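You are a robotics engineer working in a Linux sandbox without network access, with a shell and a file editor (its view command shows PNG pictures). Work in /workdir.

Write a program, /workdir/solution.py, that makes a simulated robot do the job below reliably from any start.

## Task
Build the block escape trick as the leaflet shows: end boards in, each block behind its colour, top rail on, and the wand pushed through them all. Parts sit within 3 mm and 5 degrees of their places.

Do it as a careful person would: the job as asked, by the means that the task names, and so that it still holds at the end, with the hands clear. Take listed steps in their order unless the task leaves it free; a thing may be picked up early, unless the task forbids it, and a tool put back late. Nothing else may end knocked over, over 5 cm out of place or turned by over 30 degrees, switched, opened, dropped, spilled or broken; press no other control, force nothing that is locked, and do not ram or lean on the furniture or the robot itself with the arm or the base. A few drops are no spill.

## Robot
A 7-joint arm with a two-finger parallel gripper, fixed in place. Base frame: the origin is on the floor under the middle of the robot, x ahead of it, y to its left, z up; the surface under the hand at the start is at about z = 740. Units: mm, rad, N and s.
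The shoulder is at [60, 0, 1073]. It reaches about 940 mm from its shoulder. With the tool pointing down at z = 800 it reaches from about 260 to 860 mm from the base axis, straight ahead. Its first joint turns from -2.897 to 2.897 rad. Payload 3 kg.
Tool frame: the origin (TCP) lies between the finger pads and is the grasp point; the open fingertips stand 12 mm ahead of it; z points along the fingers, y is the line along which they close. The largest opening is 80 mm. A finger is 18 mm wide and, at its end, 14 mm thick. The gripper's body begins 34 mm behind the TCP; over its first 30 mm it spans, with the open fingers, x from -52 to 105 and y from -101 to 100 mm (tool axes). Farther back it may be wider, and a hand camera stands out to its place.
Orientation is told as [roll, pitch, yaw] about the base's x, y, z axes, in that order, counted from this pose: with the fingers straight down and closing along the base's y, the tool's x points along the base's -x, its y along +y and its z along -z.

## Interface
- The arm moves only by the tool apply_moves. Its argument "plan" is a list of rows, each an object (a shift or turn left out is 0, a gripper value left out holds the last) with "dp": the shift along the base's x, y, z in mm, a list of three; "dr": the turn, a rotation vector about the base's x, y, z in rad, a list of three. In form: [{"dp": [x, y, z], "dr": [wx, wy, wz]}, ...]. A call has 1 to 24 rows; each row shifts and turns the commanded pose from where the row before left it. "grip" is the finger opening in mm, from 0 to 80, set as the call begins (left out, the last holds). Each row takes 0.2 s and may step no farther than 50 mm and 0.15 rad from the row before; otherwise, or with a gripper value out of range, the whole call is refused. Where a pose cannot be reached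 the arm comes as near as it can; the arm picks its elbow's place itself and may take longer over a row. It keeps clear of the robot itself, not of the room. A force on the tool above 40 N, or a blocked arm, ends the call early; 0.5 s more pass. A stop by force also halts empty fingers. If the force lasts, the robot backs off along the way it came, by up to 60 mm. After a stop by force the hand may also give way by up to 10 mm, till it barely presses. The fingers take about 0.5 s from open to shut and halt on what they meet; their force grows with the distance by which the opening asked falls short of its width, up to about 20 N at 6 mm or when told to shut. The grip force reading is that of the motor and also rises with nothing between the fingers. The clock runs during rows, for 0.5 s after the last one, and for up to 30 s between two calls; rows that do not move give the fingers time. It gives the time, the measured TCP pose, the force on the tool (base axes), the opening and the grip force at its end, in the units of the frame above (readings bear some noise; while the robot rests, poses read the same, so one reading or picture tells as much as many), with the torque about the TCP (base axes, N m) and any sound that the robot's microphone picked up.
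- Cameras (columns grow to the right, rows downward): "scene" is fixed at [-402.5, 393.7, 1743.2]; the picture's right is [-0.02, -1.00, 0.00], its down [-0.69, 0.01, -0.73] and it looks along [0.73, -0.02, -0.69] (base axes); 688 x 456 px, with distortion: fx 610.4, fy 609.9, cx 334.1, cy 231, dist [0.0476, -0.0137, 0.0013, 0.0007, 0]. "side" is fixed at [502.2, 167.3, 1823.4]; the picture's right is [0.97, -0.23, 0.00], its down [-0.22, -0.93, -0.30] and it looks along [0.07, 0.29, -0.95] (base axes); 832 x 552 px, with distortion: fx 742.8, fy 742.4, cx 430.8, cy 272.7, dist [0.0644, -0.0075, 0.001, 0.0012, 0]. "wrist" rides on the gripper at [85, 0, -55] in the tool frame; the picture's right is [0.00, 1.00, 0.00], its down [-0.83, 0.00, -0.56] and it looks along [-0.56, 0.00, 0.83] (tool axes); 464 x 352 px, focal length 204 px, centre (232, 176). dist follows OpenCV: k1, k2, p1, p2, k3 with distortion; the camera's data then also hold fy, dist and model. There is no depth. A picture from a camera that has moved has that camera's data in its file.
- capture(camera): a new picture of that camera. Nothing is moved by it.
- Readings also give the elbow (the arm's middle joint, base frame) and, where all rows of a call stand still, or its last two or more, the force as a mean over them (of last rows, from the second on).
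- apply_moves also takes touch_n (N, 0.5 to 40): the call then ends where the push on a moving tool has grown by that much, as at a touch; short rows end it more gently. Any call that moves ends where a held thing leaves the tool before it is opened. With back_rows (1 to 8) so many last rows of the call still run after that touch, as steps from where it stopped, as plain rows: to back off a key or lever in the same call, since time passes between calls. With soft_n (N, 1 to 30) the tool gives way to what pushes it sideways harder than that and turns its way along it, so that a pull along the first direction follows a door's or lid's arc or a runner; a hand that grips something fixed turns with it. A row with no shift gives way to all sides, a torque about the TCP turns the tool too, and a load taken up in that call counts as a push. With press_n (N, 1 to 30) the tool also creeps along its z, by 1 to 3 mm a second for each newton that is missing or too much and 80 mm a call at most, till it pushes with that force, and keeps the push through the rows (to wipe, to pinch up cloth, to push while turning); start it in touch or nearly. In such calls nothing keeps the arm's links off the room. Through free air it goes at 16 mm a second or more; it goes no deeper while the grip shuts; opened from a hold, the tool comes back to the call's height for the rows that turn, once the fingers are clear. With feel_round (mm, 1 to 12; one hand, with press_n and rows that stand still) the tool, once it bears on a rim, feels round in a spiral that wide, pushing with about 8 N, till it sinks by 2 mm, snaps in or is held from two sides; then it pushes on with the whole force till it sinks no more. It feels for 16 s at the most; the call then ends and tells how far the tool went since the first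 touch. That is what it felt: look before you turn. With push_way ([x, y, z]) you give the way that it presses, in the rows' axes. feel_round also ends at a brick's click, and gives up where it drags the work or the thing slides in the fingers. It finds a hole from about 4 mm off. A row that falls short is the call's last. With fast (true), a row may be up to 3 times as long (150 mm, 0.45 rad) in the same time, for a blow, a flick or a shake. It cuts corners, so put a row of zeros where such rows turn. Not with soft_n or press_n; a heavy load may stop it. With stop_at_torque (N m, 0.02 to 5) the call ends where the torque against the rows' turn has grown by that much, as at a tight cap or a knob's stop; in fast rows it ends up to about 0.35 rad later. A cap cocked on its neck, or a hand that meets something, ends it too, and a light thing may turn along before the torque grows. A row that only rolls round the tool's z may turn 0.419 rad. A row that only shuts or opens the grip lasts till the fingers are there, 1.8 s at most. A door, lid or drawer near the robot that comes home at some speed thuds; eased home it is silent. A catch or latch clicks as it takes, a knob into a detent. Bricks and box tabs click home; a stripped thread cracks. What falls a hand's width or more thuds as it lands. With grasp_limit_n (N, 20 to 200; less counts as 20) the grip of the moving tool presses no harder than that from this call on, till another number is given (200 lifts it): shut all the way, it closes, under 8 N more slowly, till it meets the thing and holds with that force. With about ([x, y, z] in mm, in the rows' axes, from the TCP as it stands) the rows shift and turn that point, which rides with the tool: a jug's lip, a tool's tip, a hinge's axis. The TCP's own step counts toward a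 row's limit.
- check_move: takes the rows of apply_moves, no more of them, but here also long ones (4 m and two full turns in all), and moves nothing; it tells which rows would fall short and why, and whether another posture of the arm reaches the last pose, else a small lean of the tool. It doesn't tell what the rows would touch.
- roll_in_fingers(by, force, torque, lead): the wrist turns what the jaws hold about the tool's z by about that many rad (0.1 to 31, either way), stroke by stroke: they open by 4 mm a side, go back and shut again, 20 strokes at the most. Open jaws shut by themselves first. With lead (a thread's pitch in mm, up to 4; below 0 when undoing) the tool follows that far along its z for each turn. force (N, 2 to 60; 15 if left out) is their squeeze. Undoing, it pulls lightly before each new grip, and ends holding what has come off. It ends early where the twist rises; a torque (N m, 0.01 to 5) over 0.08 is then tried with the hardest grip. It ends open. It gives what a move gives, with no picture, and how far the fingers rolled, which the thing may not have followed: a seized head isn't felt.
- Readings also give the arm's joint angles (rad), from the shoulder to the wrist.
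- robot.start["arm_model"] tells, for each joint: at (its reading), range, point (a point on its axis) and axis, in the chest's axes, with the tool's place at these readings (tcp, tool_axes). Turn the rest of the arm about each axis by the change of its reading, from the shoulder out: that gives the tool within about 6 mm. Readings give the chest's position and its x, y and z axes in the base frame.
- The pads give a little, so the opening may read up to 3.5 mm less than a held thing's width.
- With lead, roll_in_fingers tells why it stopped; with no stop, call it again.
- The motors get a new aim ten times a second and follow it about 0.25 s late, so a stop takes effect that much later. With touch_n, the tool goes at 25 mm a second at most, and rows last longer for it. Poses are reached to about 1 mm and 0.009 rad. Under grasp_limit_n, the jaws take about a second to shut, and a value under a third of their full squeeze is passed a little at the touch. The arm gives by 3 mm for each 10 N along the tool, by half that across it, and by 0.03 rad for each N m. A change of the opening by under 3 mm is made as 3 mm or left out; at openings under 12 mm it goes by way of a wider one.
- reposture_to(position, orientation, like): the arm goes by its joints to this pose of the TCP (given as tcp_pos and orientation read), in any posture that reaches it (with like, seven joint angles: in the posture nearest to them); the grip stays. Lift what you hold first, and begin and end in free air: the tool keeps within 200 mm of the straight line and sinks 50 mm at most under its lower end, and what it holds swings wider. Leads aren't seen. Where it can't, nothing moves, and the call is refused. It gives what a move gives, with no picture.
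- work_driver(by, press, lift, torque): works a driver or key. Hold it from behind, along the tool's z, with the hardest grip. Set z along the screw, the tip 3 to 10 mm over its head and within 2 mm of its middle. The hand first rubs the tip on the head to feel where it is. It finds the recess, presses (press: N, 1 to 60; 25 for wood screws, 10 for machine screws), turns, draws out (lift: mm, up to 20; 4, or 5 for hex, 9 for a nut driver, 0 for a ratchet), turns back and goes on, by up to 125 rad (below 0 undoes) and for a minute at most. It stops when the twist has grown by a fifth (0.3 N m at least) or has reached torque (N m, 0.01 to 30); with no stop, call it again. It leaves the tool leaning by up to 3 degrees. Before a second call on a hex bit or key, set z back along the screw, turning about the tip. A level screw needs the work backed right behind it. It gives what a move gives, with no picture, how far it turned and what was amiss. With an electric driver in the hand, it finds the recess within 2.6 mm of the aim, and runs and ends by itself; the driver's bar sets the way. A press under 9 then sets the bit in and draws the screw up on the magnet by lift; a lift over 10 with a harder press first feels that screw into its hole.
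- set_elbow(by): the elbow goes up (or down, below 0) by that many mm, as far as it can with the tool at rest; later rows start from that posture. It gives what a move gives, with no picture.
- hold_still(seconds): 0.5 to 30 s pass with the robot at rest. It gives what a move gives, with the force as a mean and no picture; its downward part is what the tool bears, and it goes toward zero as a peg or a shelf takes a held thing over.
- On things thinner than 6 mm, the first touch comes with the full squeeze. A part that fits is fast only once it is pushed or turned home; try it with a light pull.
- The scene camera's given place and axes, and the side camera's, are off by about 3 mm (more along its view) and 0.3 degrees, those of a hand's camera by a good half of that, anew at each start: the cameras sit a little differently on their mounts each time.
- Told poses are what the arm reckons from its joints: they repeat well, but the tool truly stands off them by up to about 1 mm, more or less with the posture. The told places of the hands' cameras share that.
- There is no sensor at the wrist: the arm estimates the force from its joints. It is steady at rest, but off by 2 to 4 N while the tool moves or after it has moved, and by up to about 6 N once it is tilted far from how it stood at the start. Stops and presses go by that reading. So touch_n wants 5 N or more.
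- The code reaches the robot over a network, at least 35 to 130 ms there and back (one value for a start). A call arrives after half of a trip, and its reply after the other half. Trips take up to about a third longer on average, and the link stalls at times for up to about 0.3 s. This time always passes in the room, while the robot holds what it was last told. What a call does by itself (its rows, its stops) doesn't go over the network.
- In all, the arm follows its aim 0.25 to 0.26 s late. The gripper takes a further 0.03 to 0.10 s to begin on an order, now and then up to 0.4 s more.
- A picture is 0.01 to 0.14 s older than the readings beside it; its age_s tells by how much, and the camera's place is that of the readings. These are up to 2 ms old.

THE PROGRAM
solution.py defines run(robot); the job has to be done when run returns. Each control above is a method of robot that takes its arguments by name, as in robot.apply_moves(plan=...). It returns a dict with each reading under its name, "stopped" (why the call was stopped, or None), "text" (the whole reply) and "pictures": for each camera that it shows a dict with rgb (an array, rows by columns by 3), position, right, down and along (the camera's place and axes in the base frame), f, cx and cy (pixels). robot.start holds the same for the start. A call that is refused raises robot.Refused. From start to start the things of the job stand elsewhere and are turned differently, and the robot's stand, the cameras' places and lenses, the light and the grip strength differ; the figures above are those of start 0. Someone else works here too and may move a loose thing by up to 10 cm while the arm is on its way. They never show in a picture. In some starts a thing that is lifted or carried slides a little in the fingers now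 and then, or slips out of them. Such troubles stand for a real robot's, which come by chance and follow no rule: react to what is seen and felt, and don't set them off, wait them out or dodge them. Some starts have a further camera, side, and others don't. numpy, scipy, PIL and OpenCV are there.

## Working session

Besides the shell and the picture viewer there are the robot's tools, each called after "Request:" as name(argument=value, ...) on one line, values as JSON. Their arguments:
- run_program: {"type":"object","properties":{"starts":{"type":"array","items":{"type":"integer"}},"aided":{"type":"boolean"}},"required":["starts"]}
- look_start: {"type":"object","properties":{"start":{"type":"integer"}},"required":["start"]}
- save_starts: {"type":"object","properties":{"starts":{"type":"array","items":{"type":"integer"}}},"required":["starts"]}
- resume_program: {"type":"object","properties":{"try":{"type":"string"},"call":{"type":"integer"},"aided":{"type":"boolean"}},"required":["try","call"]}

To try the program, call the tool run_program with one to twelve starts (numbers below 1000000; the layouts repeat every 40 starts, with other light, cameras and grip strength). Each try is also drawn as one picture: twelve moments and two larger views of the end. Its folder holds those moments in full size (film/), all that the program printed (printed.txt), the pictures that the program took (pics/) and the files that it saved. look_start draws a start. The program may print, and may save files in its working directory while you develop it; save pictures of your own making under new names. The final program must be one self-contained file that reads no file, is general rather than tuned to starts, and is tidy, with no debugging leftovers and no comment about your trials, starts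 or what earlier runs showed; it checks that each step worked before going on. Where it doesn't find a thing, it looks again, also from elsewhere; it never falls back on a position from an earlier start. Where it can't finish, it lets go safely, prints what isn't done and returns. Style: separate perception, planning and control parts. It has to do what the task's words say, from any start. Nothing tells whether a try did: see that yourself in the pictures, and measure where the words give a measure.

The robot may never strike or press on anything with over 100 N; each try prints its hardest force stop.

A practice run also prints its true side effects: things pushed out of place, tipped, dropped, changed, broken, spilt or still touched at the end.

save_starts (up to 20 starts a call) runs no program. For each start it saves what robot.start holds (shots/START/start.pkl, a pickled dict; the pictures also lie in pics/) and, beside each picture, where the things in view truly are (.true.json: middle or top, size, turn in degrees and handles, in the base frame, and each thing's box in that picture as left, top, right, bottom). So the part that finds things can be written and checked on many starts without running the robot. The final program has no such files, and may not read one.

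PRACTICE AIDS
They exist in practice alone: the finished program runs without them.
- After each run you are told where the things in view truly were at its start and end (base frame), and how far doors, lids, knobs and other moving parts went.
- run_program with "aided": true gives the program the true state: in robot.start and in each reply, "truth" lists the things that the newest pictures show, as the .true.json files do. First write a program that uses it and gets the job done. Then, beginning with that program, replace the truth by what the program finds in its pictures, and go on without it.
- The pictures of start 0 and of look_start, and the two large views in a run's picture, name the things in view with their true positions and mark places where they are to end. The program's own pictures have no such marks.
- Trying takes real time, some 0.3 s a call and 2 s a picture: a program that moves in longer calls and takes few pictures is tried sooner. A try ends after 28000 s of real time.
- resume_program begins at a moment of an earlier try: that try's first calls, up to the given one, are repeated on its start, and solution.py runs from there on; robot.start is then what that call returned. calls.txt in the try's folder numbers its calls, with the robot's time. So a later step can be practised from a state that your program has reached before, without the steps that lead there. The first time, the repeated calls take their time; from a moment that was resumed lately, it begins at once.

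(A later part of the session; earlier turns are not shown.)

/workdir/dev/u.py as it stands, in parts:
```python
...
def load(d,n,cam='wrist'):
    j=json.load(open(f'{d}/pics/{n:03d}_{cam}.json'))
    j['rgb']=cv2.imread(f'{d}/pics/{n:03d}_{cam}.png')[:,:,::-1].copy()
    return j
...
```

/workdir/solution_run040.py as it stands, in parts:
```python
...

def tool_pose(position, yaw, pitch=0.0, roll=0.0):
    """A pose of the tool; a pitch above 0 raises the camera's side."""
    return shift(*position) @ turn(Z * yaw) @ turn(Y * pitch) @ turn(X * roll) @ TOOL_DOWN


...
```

```bash
cd /workdir && sed -n 1990,2209p solution.py; sed -n 1587,1602p solution.py
```

```text
    # ---------------------------------------------------------------- setting down

    def present(self, places):
        """Brings the load in front of one of the places; returns it, and the tool's pose for letting go there."""
        thing, plinth_sought = self.load.thing, False
        for looks in range(6):
            thing.pose = self.load.pose(self.arm.pose)
            chosen = self.planner.place(self.load, places)
            if chosen is None:
                return None
            place, goal = chosen
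            hover = moved(goal, place.back * place.hover)
            distance, angle = apart(hover, self.arm.aim)
            if looks and distance < 15 and angle < 10 * DEG:
                return chosen
            self.travel(hover)
            view = self.look()
            self.sight_load(view)
            if place.anchor and not self.scene.track_plinth([view]) and not plinth_sought:
                self.hunt(self.scene.plinth)
                plinth_sought = True
        raise Setback(f'the {thing.name} does not keep still in the fingers')

    def lower(self, place, short):
        """Lowers the load till it rests; where it bears on a rim, presses it home or feels round for the opening."""
        arm = self.arm

        def push():
            arm.feel(moved(arm.aim, -place.back * (short() + 2.5)), step=GENTLY)

        push()
        for remedy in (push, lambda: arm.press([arm.aim] * 6), lambda: arm.press([arm.aim] * 2, feel_round=2)):
            if place.anchor and place.leeway * 0.7 < short() < place.entry + 4 and not self.has_slipped():
                remedy()

    def thread(self, way):
        """Slides the wand in, unless the plinth goes along; it gives way too lightly to be felt, so that is watched."""
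        arm, before, end = self.arm, self.look(self.load.solids()), moved(self.arm.aim, way)
        if arm.feel(moved(arm.aim, 35 * unit(way)), step=GENTLY):
            if not self.scene.is_shoved(before, self.look(self.load.solids())):
                arm.feel(end, step=GENTLY)

    def insert(self, place, goal):
        """Guides the load into its place, and makes sure that it went all the way."""
        arm, back, thing = self.arm, place.back, self.load.thing
        across = np.cross(back, place.pose[:3, 1]), place.pose[:3, 1]
        goal = moved(goal, np.dot(NUDGES[place.misses % len(NUDGES)], across))
        hover, mouth = moved(goal, back * place.hover), moved(goal, back * (place.entry + 3))

        def short():
            return (arm.pose - goal)[:3, 3] @ back

        self.move([hover])
        if arm.feel(mouth):
            if place.anchor:
                arm.settle(mouth, back, thing.shape.radius * 0.7)
            if place in self.scene.wand.places:
                self.thread(-back * short())
            else:
                self.lower(place, short)
        if self.has_slipped():
            raise Setback(f'the {thing.name} slipped out')
        if short() > place.leeway:
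            place.misses += 1
            self.load.misses += 1
            self.plinth_in_doubt = short() < place.entry - 10 or place.misses == 3
            arm.follow([hover], step=12.0)
            raise Setback(f'the {thing.name} did not go in')

    def let_go(self, like):
        """Opens the fingers and backs off; the thing is taken to lie as it was held."""
        load, self.load = self.load, None
        load.thing.pose = load.thing.shape.nearest(load.pose(self.arm.pose), like)
        load.thing.views = []
        self.arm.grip(load.grasp['width'] + RELEASE)
        self.move([self.arm.aim @ shift(z=-back) for back in (8, 20, 40, STANDOFF)])

    def put_back(self):
        """Takes the load back to where it came from, lowers it till it touches, and lets go."""
        thing, origin = self.load.thing, self.load.origin
        self.travel(moved(origin, LIFT * Z))
        self.arm.feel(origin)
        self.let_go(thing.pose)
        thing.lose(thing.pose[:3, 3])

    def confirm(self, part, place):
        """Looks whether a part that was felt to go in is in its place: from where the hand is, then from the sides."""
        scene, views = self.scene, [self.look()]
        offset = scene.wand_offset() if part is scene.wand else 0

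        def presume():
            part.seat, part.pose, part.views = place, scene.in_holes(offset) if part is scene.wand else place.pose, []

        presume()
        scene.track_plinth(views)
        self.check([part], views)
        if part.seat is None:
            presume()
            self.inspect([part])

    def deliver(self, direct):
        """Sets the load in its place or, where that cannot be done with this grasp, on a spare place."""
        thing = self.load.thing
        chosen = self.present(thing.places) if direct and self.load.misses < 4 else None
        if chosen is None:
            spare = self.planner.spare_place(thing, self.load.grasp[None], 0)
            chosen = spare and self.present([spare[0]])
        if chosen is None:
            self.put_back()
            raise Setback(f'there is nowhere to set the {thing.name} down')
        place = chosen[0]
        self.insert(*chosen)
        self.let_go(place.pose)
        if place.anchor:
            self.confirm(thing, place)
        else:
            Ground().settle(thing.shape, thing.pose[None])

    def drag(self, part, tool, way):
        """Draws a part along with the shut fingers pressed lightly on its top."""
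        self.travel(moved(tool, STANDOFF * Z))
        self.arm.grip(0)
        depth = part.shape.solids.at(part.pose).corners()[:, 2].max() - part.pose[2, 3]
        part.lose(part.pose[:3, 3] + way)
        self.move([moved(tool, 15 * Z)], step=15.0)
        if not self.arm.feel(moved(tool, -(depth + 2) * Z), step=GENTLY):
            self.arm.press([moved(self.arm.aim, way)])
        self.move([moved(self.arm.aim, STANDOFF * Z)], step=20.0)

    def push_wand(self):
        """Takes the wand by its free end and pushes it farther in."""
        scene, wand = self.scene, self.scene.wand
        chosen = self.approach(wand, self.planner.stroke)
        if chosen is None:
            wand.lose(wand.pose[:3, 3])
            raise Setback('there is no way to take hold of the wand')
        grasp, gap, way = chosen
        self.seize(wand, grasp, gap)
        level = scene.levelled_wand() @ grasp['pose']
        self.arm.feel(level)
        self.arm.feel(moved(level, way), step=GENTLY)
        self.let_go(wand.pose)
        wand.pose = scene.in_holes(scene.wand_offset())

    # ---------------------------------------------------------------- the steps of the job

    def is_done(self, part):
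        return part.seat is not None and (part is not self.scene.wand or abs(self.scene.wand_offset()) < WAND_SLACK)

    def make_room(self, thing):
        """Sets aside a part that is in the thing's way or, where none can be gripped, draws one aside."""
        other = self.planner.hindrance(thing, self.arm.aim)
        if other and self.fetch(other, direct=False):
            return self.deliver(direct=False)
        chosen = self.planner.drag(thing, self.arm.aim)
        if chosen is None:
            thing.lose(thing.pose[:3, 3])
            raise Setback(f'there is no way to take hold of the {thing.name}')
        return self.drag(*chosen)

    def carry_on(self, thing):
        """Takes a part one move nearer to its place."""
        if self.load or self.fetch(thing, direct=True):
            self.deliver(direct=self.load.thing is thing)
        else:
            self.make_room(thing)

    def install(self, thing):
        for _ in range(12):
            self.find_lost_parts()
            if self.is_done(thing):
                return
            if thing.seat:
                self.push_wand()
            else:
                self.carry_on(thing)
        raise Trouble(f'the {thing.name} could not be brought to its place')

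    def assemble(self, steps, inspected):
        """Does the steps in their order, till a look from the sides shows the inspected parts in their places."""
        for _ in range(4):
            for step in steps:
                while waiting := [part for part in step if not self.is_done(part)]:
                    easy = (p for p in waiting
                            if p.pose is not None and self.planner.grasp(p, self.arm.aim, indirect=False))
                    self.persist(self.install, next(easy, waiting[0]) if len(waiting) > 1 else waiting[0], tries=16)
            self.persist(self.inspect, inspected)
            if all(map(self.is_done, inspected)):
                return
        raise Trouble('the parts do not stay in their places')

    def build(self):
        scene = self.scene
        self.persist(self.survey)
        self.persist(self.calibrate)
        self.persist(self.find_parts)
        steps = assign_places(scene)
        self.assemble(steps[:-2], scene.parts[:-2])
        self.assemble(steps, scene.parts[-2:])

    def give_up(self):
        """Sets down what the hand holds, where it came from or else right below, and lifts the hand clear."""
        with contextlib.suppress(Trouble):
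            self.persist(lambda: self.load and self.put_back(), tries=2)
        with contextlib.suppress(Setback):
            if self.load:
                self.arm.feel(moved(self.arm.aim, (TABLE + 12 - self.arm.aim[2, 3]) * Z))
                self.let_go(self.load.thing.pose)
            self.recover()


def run(robot):
    builder = Builder(robot)
    try:
        builder.build()
    except (Trouble, np.linalg.LinAlgError) as trouble:
        builder.give_up()
        missing = [part.name for part in builder.scene.parts if not builder.is_done(part)]
        print(f'Not finished: {trouble}. Not in place: {", ".join(missing) or "none that is known"}.')
    def stroke(self, wand, hand):
        """For the wand that is part way in: a grasp on its free end, the opening, and the shift to push it by."""
        way_home = -self.scene.wand_offset() * self.scene.plinth.pose[:3, 0]
        grasps, cost, gaps = self.good_grasps(wand, wand.pose, PUSHING_GRASPS, hand, most=700)
        options = []
        for share in np.linspace(1, 0.2, 5) if len(grasps) else ():
            tools = moved(self.scene.levelled_wand() @ grasps['pose'], share * way_home)
            stops = np.stack([tools, moved(tools, -share * way_home / 2), tools @ shift(z=-STANDOFF)], 1)
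            total = cost + self.strain(stops, grasps['width'], [RELEASE], self.obstacles(wand))[0]
            total += np.sqrt(1 - share) * (8 + 30 / np.linalg.norm(share * way_home))
            options += [(total.min(), total.argmin(), share)] if np.isfinite(total.min()) else []
        if not options:
            return None
        _, best, share = min(options)
        return grasps[best], gaps[best], share * way_home
```

Request:
run_program(starts=[1057,1058,1059,1060,1061,1062,1063,1064,1065])

```text
start 1057: the program ran to its end; ended at 395 s after 218 calls; force stops 0; side effects: none; picture: runs/042_start1057/film.png
truly, at the start (base frame, mm): weighted plinth middle [608.0, 73.0, 755.0], turned -9.0 degrees; green block middle [630.0, 358.0, 762.0], turned -109.0 degrees; red block middle [553.0, 309.0, 762.0], turned -98.0 degrees; yellow block middle [646.0, 422.0, 762.0], turned 172.0 degrees; purple block middle [584.0, 437.0, 762.0], turned -104.0 degrees; orange block middle [615.0, 293.0, 762.0], turned -14.0 degrees; blue block middle [569.0, 353.0, 762.0], turned 81.0 degrees; end board middle [705.0, 381.0, 774.0], turned -104.0 degrees; end board middle [686.0, 303.0, 774.0], turned -104.0 degrees; top rail middle [787.0, -262.0, 762.0], turned -88.0 degrees; black wand middle [737.0, -264.0, 762.0], turned -88.0 degrees; block tray middle [632.0, 357.0, 746.0], turned -104.0 degrees
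truly, at the end (base frame, mm): weighted plinth middle [608.0, 73.0, 755.0], turned -9.0 degrees; green block middle [519.0, 87.0, 781.0], turned 171.0 degrees; red block middle [555.0, 81.0, 781.0], turned 171.0 degrees; yellow block middle [590.0, 76.0, 781.0], turned 170.0 degrees; purple block middle [625.0, 70.0, 781.0], turned 171.0 degrees; orange block middle [661.0, 64.0, 781.0], turned -9.0 degrees; blue block middle [697.0, 58.0, 781.0], turned -9.0 degrees; end board middle [492.0, 92.0, 786.0], turned 171.0 degrees; end board middle [724.0, 53.0, 786.0], turned 171.0 degrees; top rail middle [607.0, 72.0, 807.0], turned -9.0 degrees; black wand middle [607.0, 73.0, 780.0], turned -9.0 degrees; block tray middle [632.0, 357.0, 746.0], turned -104.0 degrees; block escape leaflet middle [883.0, 174.0, 873.0], turned -91.0 degrees

start 1058: the program ran to its end; ended at 460 s after 245 calls; force stops 0; side effects: none; picture: runs/042_start1058/film.png
truly, at the start (base frame, mm): weighted plinth middle [526.0, 4.0, 755.0], turned -101.0 degrees; green block middle [619.0, 350.0, 762.0], turned -88.0 degrees; red block middle [560.0, 291.0, 762.0], turned 52.0 degrees; yellow block middle [610.0, 427.0, 762.0], turned -88.0 degrees; purple block middle [547.0, 408.0, 762.0], turned -83.0 degrees; orange block middle [627.0, 284.0, 762.0], turned 7.0 degrees; blue block middle [555.0, 342.0, 762.0], turned 7.0 degrees; end board middle [680.0, 398.0, 774.0], turned -83.0 degrees; end board middle [690.0, 319.0, 774.0], turned -83.0 degrees; top rail middle [742.0, -190.0, 762.0], turned -90.0 degrees; black wand middle [692.0, -190.0, 762.0], turned -90.0 degrees; block tray middle [621.0, 350.0, 746.0], turned -83.0 degrees
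truly, at the end (base frame, mm): weighted plinth middle [525.0, 4.0, 755.0], turned -101.0 degrees; green block middle [542.0, 93.0, 781.0], turned -101.0 degrees; red block middle [535.0, 57.0, 781.0], turned 79.0 degrees; yellow block middle [528.0, 22.0, 781.0], turned -101.0 degrees; purple block middle [522.0, -14.0, 781.0], turned -101.0 degrees; orange block middle [515.0, -49.0, 781.0], turned -101.0 degrees; blue block middle [508.0, -84.0, 781.0], turned -101.0 degrees; end board middle [547.0, 120.0, 786.0], turned -101.0 degrees; end board middle [503.0, -111.0, 786.0], turned -100.0 degrees; top rail middle [526.0, 4.0, 807.0], turned -101.0 degrees; black wand middle [525.0, 4.0, 780.0], turned -101.0 degrees; block tray middle [621.0, 350.0, 746.0], turned -83.0 degrees; block escape leaflet middle [895.0, 130.0, 873.0], turned -90.0 degrees; wand tray middle [720.0, -190.0, 751.0], turned -90.0 degrees

start 1059: the program ran to its end; ended at 420 s after 228 calls; force stops 0; side effects: none; picture: runs/042_start1059/film.png
truly, at the start (base frame, mm): weighted plinth middle [376.0, 480.0, 755.0], turned 19.0 degrees; green block middle [265.0, 712.0, 762.0], turned -53.0 degrees; red block middle [261.0, 620.0, 762.0], turned -42.0 degrees; yellow block middle [221.0, 761.0, 762.0], turned -132.0 degrees; purple block middle [173.0, 718.0, 762.0], turned -48.0 degrees; orange block middle [303.0, 675.0, 762.0], turned 122.0 degrees; blue block middle [217.0, 669.0, 762.0], turned 42.0 degrees; end board middle [288.0, 786.0, 774.0], turned -48.0 degrees; end board middle [342.0, 726.0, 774.0], turned -48.0 degrees; top rail middle [729.0, 385.0, 762.0], turned -48.0 degrees; black wand middle [691.0, 351.0, 762.0], turned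 -48.0 degrees
truly, at the end (base frame, mm): weighted plinth middle [374.0, 480.0, 755.0], turned 19.0 degrees; green block middle [289.0, 450.0, 781.0], turned -161.0 degrees; red block middle [324.0, 463.0, 781.0], turned 19.0 degrees; yellow block middle [357.0, 474.0, 781.0], turned -161.0 degrees; purple block middle [391.0, 486.0, 781.0], turned -161.0 degrees; orange block middle [425.0, 498.0, 781.0], turned 19.0 degrees; blue block middle [460.0, 509.0, 781.0], turned 19.0 degrees; end board middle [485.0, 518.0, 786.0], turned 19.0 degrees; end board middle [263.0, 442.0, 786.0], turned 19.0 degrees; top rail middle [374.0, 481.0, 807.0], turned 19.0 degrees; black wand middle [375.0, 480.0, 780.0], turned 19.0 degrees; block tray middle [266.0, 713.0, 746.0], turned -48.0 degrees

start 1060: the program ran to its end; ended at 379 s after 217 calls; force stops 0; side effects: none; picture: runs/042_start1060/film.png
truly, at the start (base frame, mm): weighted plinth middle [440.0, 465.0, 755.0], turned 15.0 degrees; green block middle [301.0, 698.0, 762.0], turned -50.0 degrees; red block middle [302.0, 607.0, 762.0], turned -39.0 degrees; yellow block middle [255.0, 745.0, 762.0], turned -129.0 degrees; purple block middle [209.0, 700.0, 762.0], turned -45.0 degrees; orange block middle [348.0, 652.0, 762.0], turned 45.0 degrees; blue block middle [256.0, 653.0, 762.0], turned 45.0 degrees; end board middle [321.0, 774.0, 774.0], turned -45.0 degrees; end board middle [377.0, 717.0, 774.0], turned -45.0 degrees; top rail middle [800.0, 390.0, 762.0], turned -45.0 degrees; black wand middle [765.0, 355.0, 762.0], turned -45.0 degrees
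truly, at the end (base frame, mm): weighted plinth middle [440.0, 465.0, 755.0], turned 15.0 degrees; green block middle [353.0, 442.0, 781.0], turned 15.0 degrees; red block middle [388.0, 451.0, 781.0], turned 15.0 degrees; yellow block middle [423.0, 461.0, 781.0], turned -165.0 degrees; purple block middle [457.0, 470.0, 781.0], turned 15.0 degrees; orange block middle [492.0, 480.0, 781.0], turned 16.0 degrees; blue block middle [526.0, 489.0, 781.0], turned 15.0 degrees; end board middle [327.0, 435.0, 786.0], turned 15.0 degrees; end board middle [553.0, 496.0, 786.0], turned -165.0 degrees; top rail middle [440.0, 465.0, 807.0], turned 15.0 degrees; black wand middle [440.0, 465.0, 780.0], turned 15.0 degrees; block tray middle [303.0, 700.0, 746.0], turned -45.0 degrees

start 1061: the program ran to its end; ended at 486 s after 270 calls; force stops 0; side effects: none; picture: runs/042_start1061/film.png
truly, at the start (base frame, mm): weighted plinth middle [364.0, 485.0, 755.0], turned -45.0 degrees; green block middle [206.0, 727.0, 762.0], turned -55.0 degrees; red block middle [199.0, 635.0, 762.0], turned -44.0 degrees; yellow block middle [163.0, 778.0, 762.0], turned -134.0 degrees; purple block middle [114.0, 737.0, 762.0], turned -50.0 degrees; orange block middle [266.0, 677.0, 762.0], turned 49.0 degrees; blue block middle [156.0, 686.0, 762.0], turned 40.0 degrees; end board middle [231.0, 801.0, 774.0], turned -50.0 degrees; end board middle [283.0, 740.0, 774.0], turned -50.0 degrees; top rail middle [694.0, 426.0, 762.0], turned -45.0 degrees; black wand middle [659.0, 390.0, 762.0], turned -45.0 degrees
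truly, at the end (base frame, mm): weighted plinth middle [364.0, 485.0, 755.0], turned -45.0 degrees; green block middle [300.0, 548.0, 781.0], turned -45.0 degrees; red block middle [325.0, 523.0, 781.0], turned -45.0 degrees; yellow block middle [351.0, 498.0, 781.0], turned 135.0 degrees; purple block middle [376.0, 472.0, 781.0], turned -45.0 degrees; orange block middle [402.0, 447.0, 781.0], turned -45.0 degrees; blue block middle [428.0, 422.0, 781.0], turned -45.0 degrees; end board middle [280.0, 567.0, 786.0], turned -44.0 degrees; end board middle [447.0, 402.0, 786.0], turned -45.0 degrees; top rail middle [363.0, 485.0, 807.0], turned -45.0 degrees; black wand middle [363.0, 485.0, 780.0], turned 135.0 degrees; block tray middle [207.0, 728.0, 746.0], turned -50.0 degrees; block escape leaflet middle [576.0, 760.0, 873.0], turned -45.0 degrees; red t-shirt middle [48.0, 934.0, 790.0], its own corners (two of the hem, then the upper outer ends) [[87.0, 834.0, 746.0], [78.0, 869.0, 745.0], [145.0, 893.0, 774.0], [134.0, 883.0, 748.0]], the middle of its top edge [22.0, 990.0, 823.0], 12% lying open; washing basket middle [49.0, 940.0, 782.0], turned -135.0 degrees

start 1062: the program ran to its end; ended at 629 s after 305 calls; force stops 1, the hardest at 40 N; side effects: none; picture: runs/042_start1062/film.png
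truly, at the start (base frame, mm): weighted plinth middle [620.0, 297.0, 755.0], turned -36.0 degrees; green block middle [396.0, 638.0, 762.0], turned -54.0 degrees; red block middle [391.0, 546.0, 762.0], turned -43.0 degrees; yellow block middle [352.0, 687.0, 762.0], turned -133.0 degrees; purple block middle [311.0, 642.0, 762.0], turned 86.0 degrees; orange block middle [439.0, 588.0, 762.0], turned 41.0 degrees; blue block middle [348.0, 595.0, 762.0], turned 41.0 degrees; end board middle [419.0, 712.0, 774.0], turned -49.0 degrees; end board middle [472.0, 652.0, 774.0], turned -49.0 degrees; top rail middle [889.0, 292.0, 762.0], turned -48.0 degrees; black wand middle [852.0, 259.0, 762.0], turned -48.0 degrees; block tray middle [397.0, 639.0, 746.0], turned -49.0 degrees
truly, at the end (base frame, mm): weighted plinth middle [621.0, 297.0, 755.0], turned -36.0 degrees; green block middle [548.0, 350.0, 781.0], turned -36.0 degrees; red block middle [577.0, 329.0, 781.0], turned -36.0 degrees; yellow block middle [607.0, 308.0, 781.0], turned 144.0 degrees; purple block middle [635.0, 286.0, 781.0], turned -36.0 degrees; orange block middle [665.0, 265.0, 781.0], turned -36.0 degrees; blue block middle [694.0, 244.0, 781.0], turned -36.0 degrees; end board middle [525.0, 366.0, 786.0], turned -36.0 degrees; end board middle [716.0, 228.0, 786.0], turned -36.0 degrees; top rail middle [621.0, 297.0, 807.0], turned -36.0 degrees; black wand middle [621.0, 297.0, 780.0], turned -36.0 degrees; wand tray middle [872.0, 278.0, 751.0], turned -48.0 degrees

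start 1063: the program ran to its end; ended at 395 s after 230 calls; force stops 0; side effects: none; picture: runs/042_start1063/film.png
truly, at the start (base frame, mm): weighted plinth middle [406.0, 429.0, 755.0], turned -130.0 degrees; green block middle [244.0, 702.0, 762.0], turned -44.0 degrees; red block middle [239.0, 601.0, 762.0], turned -42.0 degrees; yellow block middle [193.0, 744.0, 762.0], turned -123.0 degrees; purple block middle [152.0, 695.0, 762.0], turned -39.0 degrees; orange block middle [285.0, 671.0, 762.0], turned 163.0 degrees; blue block middle [203.0, 653.0, 762.0], turned 51.0 degrees; end board middle [255.0, 780.0, 774.0], turned -39.0 degrees; end board middle [317.0, 729.0, 774.0], turned -39.0 degrees; top rail middle [730.0, 390.0, 762.0], turned -45.0 degrees; black wand middle [694.0, 355.0, 762.0], turned -45.0 degrees
truly, at the end (base frame, mm): weighted plinth middle [405.0, 428.0, 755.0], turned -130.0 degrees; green block middle [463.0, 497.0, 781.0], turned -130.0 degrees; red block middle [439.0, 469.0, 781.0], turned -130.0 degrees; yellow block middle [416.0, 442.0, 781.0], turned -130.0 degrees; purple block middle [393.0, 415.0, 781.0], turned -130.0 degrees; orange block middle [370.0, 386.0, 781.0], turned -130.0 degrees; blue block middle [347.0, 359.0, 781.0], turned 50.0 degrees; end board middle [480.0, 518.0, 786.0], turned -130.0 degrees; end board middle [330.0, 338.0, 786.0], turned -130.0 degrees; top rail middle [405.0, 428.0, 807.0], turned 50.0 degrees; black wand middle [405.0, 428.0, 780.0], turned 50.0 degrees; block escape leaflet middle [614.0, 727.0, 873.0], turned -43.0 degrees; wand tray middle [715.0, 375.0, 751.0], turned -45.0 degrees; block tray middle [245.0, 704.0, 746.0], turned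 -39.0 degrees

start 1064: the program ran to its end; ended at 395 s after 220 calls; force stops 0; side effects: none; picture: runs/042_start1064/film.png
truly, at the start (base frame, mm): weighted plinth middle [544.0, 330.0, 755.0], turned -58.0 degrees; green block middle [315.0, 623.0, 762.0], turned -47.0 degrees; red block middle [341.0, 528.0, 762.0], turned -49.0 degrees; yellow block middle [266.0, 667.0, 762.0], turned -126.0 degrees; purple block middle [223.0, 619.0, 762.0], turned -42.0 degrees; orange block middle [364.0, 578.0, 762.0], turned 48.0 degrees; blue block middle [272.0, 575.0, 762.0], turned 48.0 degrees; end board middle [330.0, 699.0, 774.0], turned -42.0 degrees; end board middle [389.0, 646.0, 774.0], turned -42.0 degrees; top rail middle [800.0, 320.0, 762.0], turned -45.0 degrees; black wand middle [765.0, 284.0, 762.0], turned -45.0 degrees
truly, at the end (base frame, mm): weighted plinth middle [544.0, 330.0, 755.0], turned -58.0 degrees; green block middle [496.0, 407.0, 781.0], turned -57.0 degrees; red block middle [516.0, 376.0, 781.0], turned -58.0 degrees; yellow block middle [535.0, 346.0, 781.0], turned 122.0 degrees; purple block middle [554.0, 315.0, 781.0], turned -58.0 degrees; orange block middle [573.0, 285.0, 781.0], turned -58.0 degrees; blue block middle [593.0, 254.0, 781.0], turned -58.0 degrees; end board middle [482.0, 430.0, 786.0], turned -58.0 degrees; end board middle [607.0, 231.0, 786.0], turned -58.0 degrees; top rail middle [544.0, 331.0, 807.0], turned -58.0 degrees; black wand middle [545.0, 329.0, 780.0], turned 122.0 degrees; block tray middle [316.0, 624.0, 746.0], turned -42.0 degrees; block escape leaflet middle [682.0, 654.0, 873.0], turned -45.0 degrees; wand tray middle [785.0, 304.0, 751.0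], turned -45.0 degrees

start 1065: the program ran to its end; ended at 360 s after 201 calls; force stops 0; side effects: none; picture: runs/042_start1065/film.png
truly, at the start (base frame, mm): weighted plinth middle [544.0, -2.0, 755.0], turned 80.0 degrees; green block middle [627.0, 338.0, 762.0], turned -98.0 degrees; red block middle [560.0, 262.0, 762.0], turned -59.0 degrees; yellow block middle [630.0, 404.0, 762.0], turned -177.0 degrees; purple block middle [566.0, 407.0, 762.0], turned -93.0 degrees; orange block middle [624.0, 272.0, 762.0], turned -3.0 degrees; blue block middle [563.0, 341.0, 762.0], turned -3.0 degrees; end board middle [695.0, 375.0, 774.0], turned -93.0 degrees; end board middle [692.0, 295.0, 774.0], turned -93.0 degrees; top rail middle [745.0, -190.0, 762.0], turned -90.0 degrees; black wand middle [695.0, -190.0, 762.0], turned -90.0 degrees; block tray middle [629.0, 338.0, 746.0], turned -93.0 degrees
truly, at the end (base frame, mm): weighted plinth middle [544.0, -2.0, 755.0], turned 80.0 degrees; green block middle [529.0, -90.0, 781.0], turned -100.0 degrees; red block middle [535.0, -55.0, 781.0], turned -100.0 degrees; yellow block middle [541.0, -19.0, 781.0], turned 80.0 degrees; purple block middle [547.0, 16.0, 781.0], turned -100.0 degrees; orange block middle [553.0, 52.0, 781.0], turned -100.0 degrees; blue block middle [559.0, 86.0, 781.0], turned -100.0 degrees; end board middle [564.0, 114.0, 786.0], turned -99.0 degrees; end board middle [524.0, -117.0, 786.0], turned -99.0 degrees; top rail middle [545.0, -1.0, 807.0], turned -100.0 degrees; black wand middle [544.0, -2.0, 780.0], turned 80.0 degrees; block tray middle [629.0, 338.0, 746.0], turned -93.0 degrees; block escape leaflet middle [896.0,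 134.0, 873.0], turned -90.0 degrees; wand tray middle [723.0, -190.0, 751.0], turned -90.0 degrees
```

```bash
cd /workdir && head -3 dev/end041.txt && cat dev/measure.py && cat > dev/end042.txt <<'EOF'
1057 608 73 -9; 519 87 171; 555 81 171; 590 76 170; 625 70 171; 661 64 -9; 697 58 -9; 492 92 171; 724 53 171; 607 72 -9; 607 73 -9
1058 525 4 -101; 542 93 -101; 535 57 79; 528 22 -101; 522 -14 -101; 515 -49 -101; 508 -84 -101; 547 120 -101; 503 -111 -100; 526 4 -101; 525 4 -101
1059 374 480 19; 289 450 -161; 324 463 19; 357 474 -161; 391 486 -161; 425 498 19; 460 509 19; 485 518 19; 263 442 19; 374 481 19; 375 480 19
1060 440 465 15; 353 442 15; 388 451 15; 423 461 -165; 457 470 15; 492 480 16; 526 489 15; 327 435 15; 553 496 -165; 440 465 15; 440 465 15
1061 364 485 -45; 300 548 -45; 325 523 -45; 351 498 135; 376 472 -45; 402 447 -45; 428 422 -45; 280 567 -44; 447 402 -45; 363 485 -45; 363 485 135
1062 621 297 -36; 548 350 -36; 577 329 -36; 607 308 144; 635 286 -36; 665 265 -36; 694 244 -36; 525 366 -36; 716 228 -36; 621 297 -36; 621 297 -36
1063 405 428 -130; 463 497 -130; 439 469 -130; 416 442 -130; 393 415 -130; 370 386 -130; 347 359 50; 480 518 -130; 330 338 -130; 405 428 50; 405 428 50
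1064 544 330 -58; 496 407 -57; 516 376 -58; 535 346 122; 554 315 -58; 573 285 -58; 593 254 -58; 482 430 -58; 607 231 -58; 544 331 -58; 545 329 122
1065 544 -2 80; 529 -90 -100; 535 -55 -100; 541 -19 80; 547 16 -100; 553 52 -100; 559 86 -100; 564 114 -99; 524 -117 -99; 545 -1 -100; 544 -2 80
EOF
python3 dev/measure.py dev/end042.txt; for d in runs/042_*; do echo $d $(cat $d/printed.txt | wc -c); done; grep -n -i "stop\|force" runs/042_start1062/calls.txt | head
```

```text
1047 564 -173 82; 551 -262 -99 557 -227 -98 562 -191 82 567 -156 -98 572 -120 -98 577 -84 82 581 -57 -98 547 -289 -99 565 -172 -99 564 -174 82
1048 603 -119 -165; 690 -95 -164 655 -105 -165 621 -114 -165 586 -123 -165 551 -133 16 517 -142 -165 490 -150 -165 716 -87 -165 604 -119 16 603 -118 15
1049 444 411 -46; 382 477 -46 407 451 -47 432 424 133 456 398 -47 481 372 -46 506 346 -47 525 326 -46 363 496 -46 443 411 -46 444 411 133
"""lines: start, plinth x y yaw; then x y yaw of green red yellow purple orange blue board board rail wand (heights all 781/786/807/780)"""
import sys, numpy as np
for l in open(sys.argv[1]):
    v=np.array(l.replace(';',' ').split(),float); s,P,Q=int(v[0]),v[1:4],v[4:].reshape(10,3)
    a=np.radians(P[2]); R=np.array([[np.cos(a),-np.sin(a)],[np.sin(a),np.cos(a)]])
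    p=(Q[:,:2]-P[:2])@R
    goal=np.zeros((10,2)); goal[:6,0]=np.arange(-90,91,36); goal[6:8,0]=117.5*np.sign(p[6:8,0]); assert goal[6,0]==-goal[7,0]
    d=np.hypot(np.linalg.norm(p-goal,axis=1),[0]*9+[1]); t=np.abs((Q[:,2]-P[2]+90)%180-90)
    print(s,'worst %.1f mm, %.0f deg'%(d.max(),t.max()),'OK' if d.max()<=3 and t.max()<=5 else 'FAIL')
1057 worst 1.6 mm, 1 deg OK
1058 worst 1.0 mm, 1 deg OK
1059 worst 1.4 mm, 0 deg OK
1060 worst 1.2 mm, 1 deg OK
1061 worst 1.4 mm, 1 deg OK
1062 worst 1.0 mm, 0 deg OK
1063 worst 1.0 mm, 0 deg OK
1064 worst 1.7 mm, 1 deg OK
1065 worst 1.4 mm, 1 deg OK
runs/042_start1057 0
runs/042_start1058 0
runs/042_start1059 0
runs/042_start1060 0
runs/042_start1061 0
runs/042_start1062 0
runs/042_start1063 0
runs/042_start1064 0
runs/042_start1065 0
```

View /workdir/runs/042_start1062/film.png

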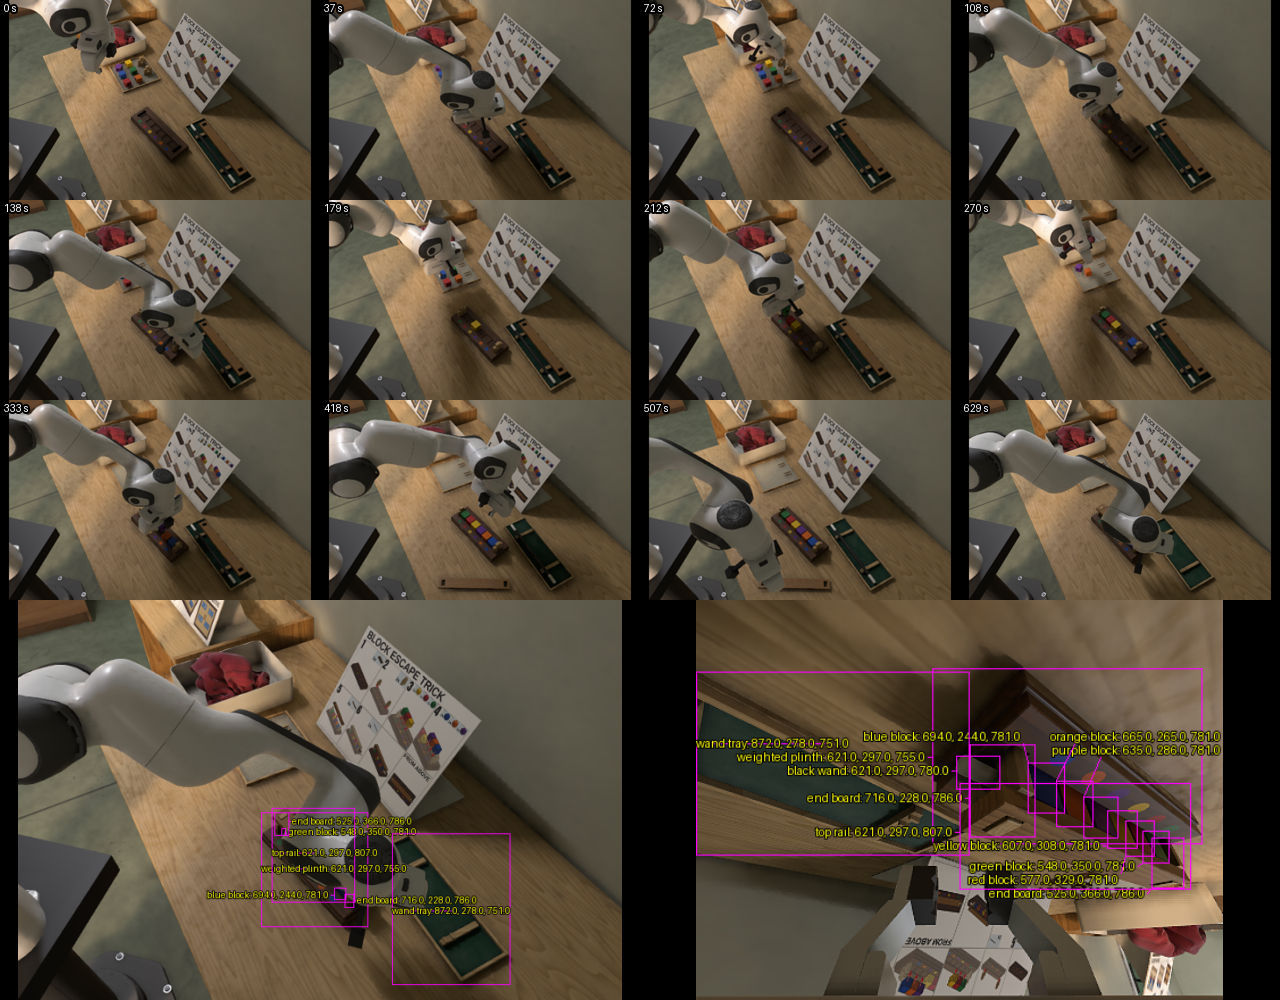

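```bash
cd /workdir && ls runs/042_start1062 && sed -n 1,400p runs/042_start1062/calls.txt | awk '{print $1":"$2 substr($4,1,1)}' | tr '\n' ' ' | fold -w 200; echo; cat dev/pics.py; ls runs/042_start1062/pics | head -20; ls runs/042_start1062/pics | wc -l
```

```text
calls.txt
film
film.png
pics
printed.txt
solution.py
1:0.8a 2:4.6a 3:4.7c 4:7.4a 5:7.5c 6:10.2a 7:10.3c 8:13.1a 9:13.2c 10:31.5a 11:33.3a 12:33.4c 13:37.4a 14:37.6c 15:41.6a 16:41.7c 17:45.7a 18:45.8c 19:51.9a 20:52.1c 21:55.6a 22:55.8c 23:72.2a 24:72.4
c 25:75.6a 26:75.7c 27:89.2a 28:89.3c 29:91.1a 30:91.2c 31:92.7a 32:94.7a 33:96.2a 34:97.2a 35:98.4a 36:102.3a 37:102.5c 38:103.5a 39:105.4a 40:106.9a 41:108.1a 42:110.0a 43:116.2a 44:117.5a 45:118.9a
 46:119.0c 47:123.3a 48:123.5c 49:125.1a 50:127.0a 51:128.4a 52:129.4a 53:130.7a 54:135.2a 55:135.3c 56:136.3a 57:138.2a 58:139.2a 59:140.7a 60:141.9a 61:143.8a 62:147.2a 63:148.7a 64:150.1a 65:150.2c
 66:155.2a 67:155.3c 68:156.8a 69:158.6a 70:160.0a 71:161.0a 72:162.3a 73:166.6a 74:166.7c 75:167.8a 76:170.2a 77:171.8a 78:173.5a 79:175.0a 80:175.1c 81:179.1a 82:179.3c 83:180.8a 84:182.6a 85:184.1a
 86:185.1a 87:186.3a 88:189.6a 89:189.7c 90:190.8a 91:193.2a 92:194.9a 93:196.1a 94:197.5a 95:197.7c 96:201.4a 97:201.5c 98:203.0a 99:204.8a 100:206.3a 101:207.3a 102:208.5a 103:212.0a 104:212.2c 105:
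213.2a 106:215.6a 107:217.4a 108:218.8a 109:220.3a 110:220.4c 111:224.2a 112:224.3c 113:225.8a 114:227.9a 115:229.4a 116:230.4a 117:231.6a 118:236.1a 119:236.2c 120:237.4a 121:239.6a 122:241.4a 123:24
2.8a 124:244.2a 125:244.3c 126:248.4a 127:248.5c 128:254.1a 129:255.2a 130:255.3c 131:259.3a 132:259.4c 133:261.7a 134:261.9c 135:265.0a 136:265.1c 137:269.5a 138:269.7c 139:271.2a 140:271.3c 141:272.
8a 142:274.8a 143:276.2a 144:277.3a 145:278.5a 146:282.8a 147:282.9c 148:284.0a 149:286.4a 150:287.5a 151:288.5a 152:290.4a 153:291.9a 154:293.3a 155:293.4c 156:298.3a 157:298.4c 158:300.4a 159:302.3a
 160:303.7a 161:304.7a 162:306.0a 163:308.7a 164:308.8c 165:309.8a 166:312.2a 167:313.6a 168:315.1a 169:316.5a 170:320.6a 171:320.8c 172:322.2a 173:324.2a 174:325.7a 175:326.7a 176:327.9a 177:333.1a 1
78:333.2c 179:334.3a 180:336.5a 181:337.5a 182:339.5a 183:340.7a 184:342.1a 185:342.2c 186:348.1a 187:351.7a 188:351.9c 189:357.5a 190:358.5a 191:358.6c 192:366.0a 193:366.1c 194:369.3a 195:371.3a 196
:372.8a 197:373.9a 198:375.1a 199:380.9a 200:381.0c 201:382.1a 202:384.7a 203:385.9a 204:387.3a 205:388.8a 206:394.5a 207:396.2a 208:396.3c 209:397.9a 210:399.7a 211:400.6a 212:401.7a 213:402.9a 214:4
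05.8a 215:405.9c 216:407.0a 217:408.2a 218:409.2a 219:411.4a 220:412.9a 221:414.3a 222:414.4c 223:418.3a 224:418.5c 225:424.0a 226:425.1a 227:425.2c 228:427.9a 229:428.0c 230:431.1a 231:431.2c 232:442
.1a 233:442.2c 234:445.4a 235:445.5c 236:458.9a 237:459.0c 238:462.2a 239:462.3c 240:474.9a 241:475.0c 242:478.2a 243:478.3c 244:490.2a 245:490.3c 246:493.5a 247:493.6c 248:506.8a 249:506.9c 250:510.2
a 251:510.3c 252:522.1a 253:522.2c 254:527.3a 255:527.4c 256:529.0a 257:530.8a 258:532.2a 259:533.2a 260:534.5a 261:537.5a 262:537.6c 263:538.7a 264:539.9a 265:542.1a 266:543.5a 267:545.0a 268:545.1c 
269:552.0a 270:553.9a 271:554.0c 272:556.7a 273:558.5a 274:560.0a 275:561.0a 276:562.2a 277:567.6a 278:567.7c 279:569.1a 280:570.5a 281:570.6c 282:574.1a 283:574.2c 284:579.9a 285:582.7a 286:584.1a 28
7:585.5a 288:585.7c 289:589.1a 290:589.2c 291:591.4a 292:593.2a 293:594.7a 294:595.5a 295:600.9a 296:606.4a 297:609.8a 298:611.2a 299:612.6a 300:618.2a 301:622.4a 302:622.5c 303:628.1a 304:629.0a 305:
629.1c 
from vis import *
L=runlog(sys.argv[1]); k=float(sys.argv[2]); cols=int(sys.argv[3]); ims=[]
for n in sys.argv[4:]:
    o=n.endswith('o'); n=int(n.rstrip('o')); e=L[n]; v=lview(e); im=image(v,1.0,k)
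    if o:
        sc=lscene(e)
        for t in sc.furniture+sc.parts:
            if t.pose is not None and carry(inverse(v.pose),t.pose[:3,3])[2]>20: overlay(v,t.shape,t.pose,im,k,blockers=sc.blockers(t))
    cv2.putText(im,str(n),(4,18),0,0.6,(255,255,255),2); ims.append(im)
sheet(ims,cols)
000_scene.json
000_scene.png
000_side.json
000_side.png
000_wrist.json
000_wrist.png
003_wrist.json
003_wrist.png
006_wrist.json
006_wrist.png
008_wrist.json
008_wrist.png
011_wrist.json
011_wrist.png
015_wrist.json
015_wrist.png
018_wrist.json
018_wrist.png
020_wrist.json
020_wrist.png
162
```

```bash
cd /workdir && cat > dev/raw.py <<'EOF'
"""raw.py rundir first last [cols] : sheet of the wrist pictures (by their order) with the camera's place"""
import sys, glob, json, cv2, numpy as np
d=sys.argv[1]; fs=sorted(glob.glob(d+'/pics/*_wrist.png')); a,b=int(sys.argv[2]),int(sys.argv[3]); cols=int(sys.argv[4]) if len(sys.argv)>4 else 4
k=float(sys.argv[5]) if len(sys.argv)>5 else 0.75
ims=[]
for i,f in list(enumerate(fs))[a:b]:
    im=cv2.resize(cv2.imread(f),None,fx=k,fy=k,interpolation=cv2.INTER_AREA); j=json.load(open(f[:-4]+'.json'))
    cv2.putText(im,'%d %s'%(i,np.round(j['position']).astype(int).tolist()),(3,14),0,0.45,(255,255,255),1,cv2.LINE_AA); ims.append(im)
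while len(ims)%cols: ims.append(ims[0]*0)
cv2.imwrite('v/m.png',np.vstack([np.hstack(ims[i:i+cols]) for i in range(0,len(ims),cols)])); print(len(fs))
EOF
grep capture runs/042_start1062/calls.txt | awk '{printf "%d:%s(%s) ", NR, $1, $2}' | fold -w 200; python3 dev/raw.py runs/042_start1062 49 73
```

```text
1:3(4.7) 2:5(7.5) 3:7(10.3) 4:9(13.2) 5:12(33.4) 6:14(37.6) 7:16(41.7) 8:18(45.8) 9:20(52.1) 10:22(55.8) 11:24(72.4) 12:26(75.7) 13:28(89.3) 14:30(91.2) 15:37(102.5) 16:46(119.0) 17:48(123.5) 18:55(13
5.3) 19:65(150.2) 20:67(155.3) 21:74(166.7) 22:80(175.1) 23:82(179.3) 24:89(189.7) 25:95(197.7) 26:97(201.5) 27:104(212.2) 28:110(220.4) 29:112(224.3) 30:119(236.2) 31:125(244.3) 32:127(248.5) 33:130(
255.3) 34:132(259.4) 35:134(261.9) 36:136(265.1) 37:138(269.7) 38:140(271.3) 39:147(282.9) 40:155(293.4) 41:157(298.4) 42:164(308.8) 43:171(320.8) 44:178(333.2) 45:185(342.2) 46:188(351.9) 47:191(358.
6) 48:193(366.1) 49:200(381.0) 50:208(396.3) 51:215(405.9) 52:222(414.4) 53:224(418.5) 54:227(425.2) 55:229(428.0) 56:231(431.2) 57:233(442.2) 58:235(445.5) 59:237(459.0) 60:239(462.3) 61:241(475.0) 6
2:243(478.3) 63:245(490.3) 64:247(493.6) 65:249(506.9) 66:251(510.3) 67:253(522.2) 68:255(527.4) 69:262(537.6) 70:268(545.1) 71:271(554.0) 72:278(567.7) 73:281(570.6) 74:283(574.2) 75:288(585.7) 76:29
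0(589.2) 77:302(622.5) 78:305(629.1) 79
```

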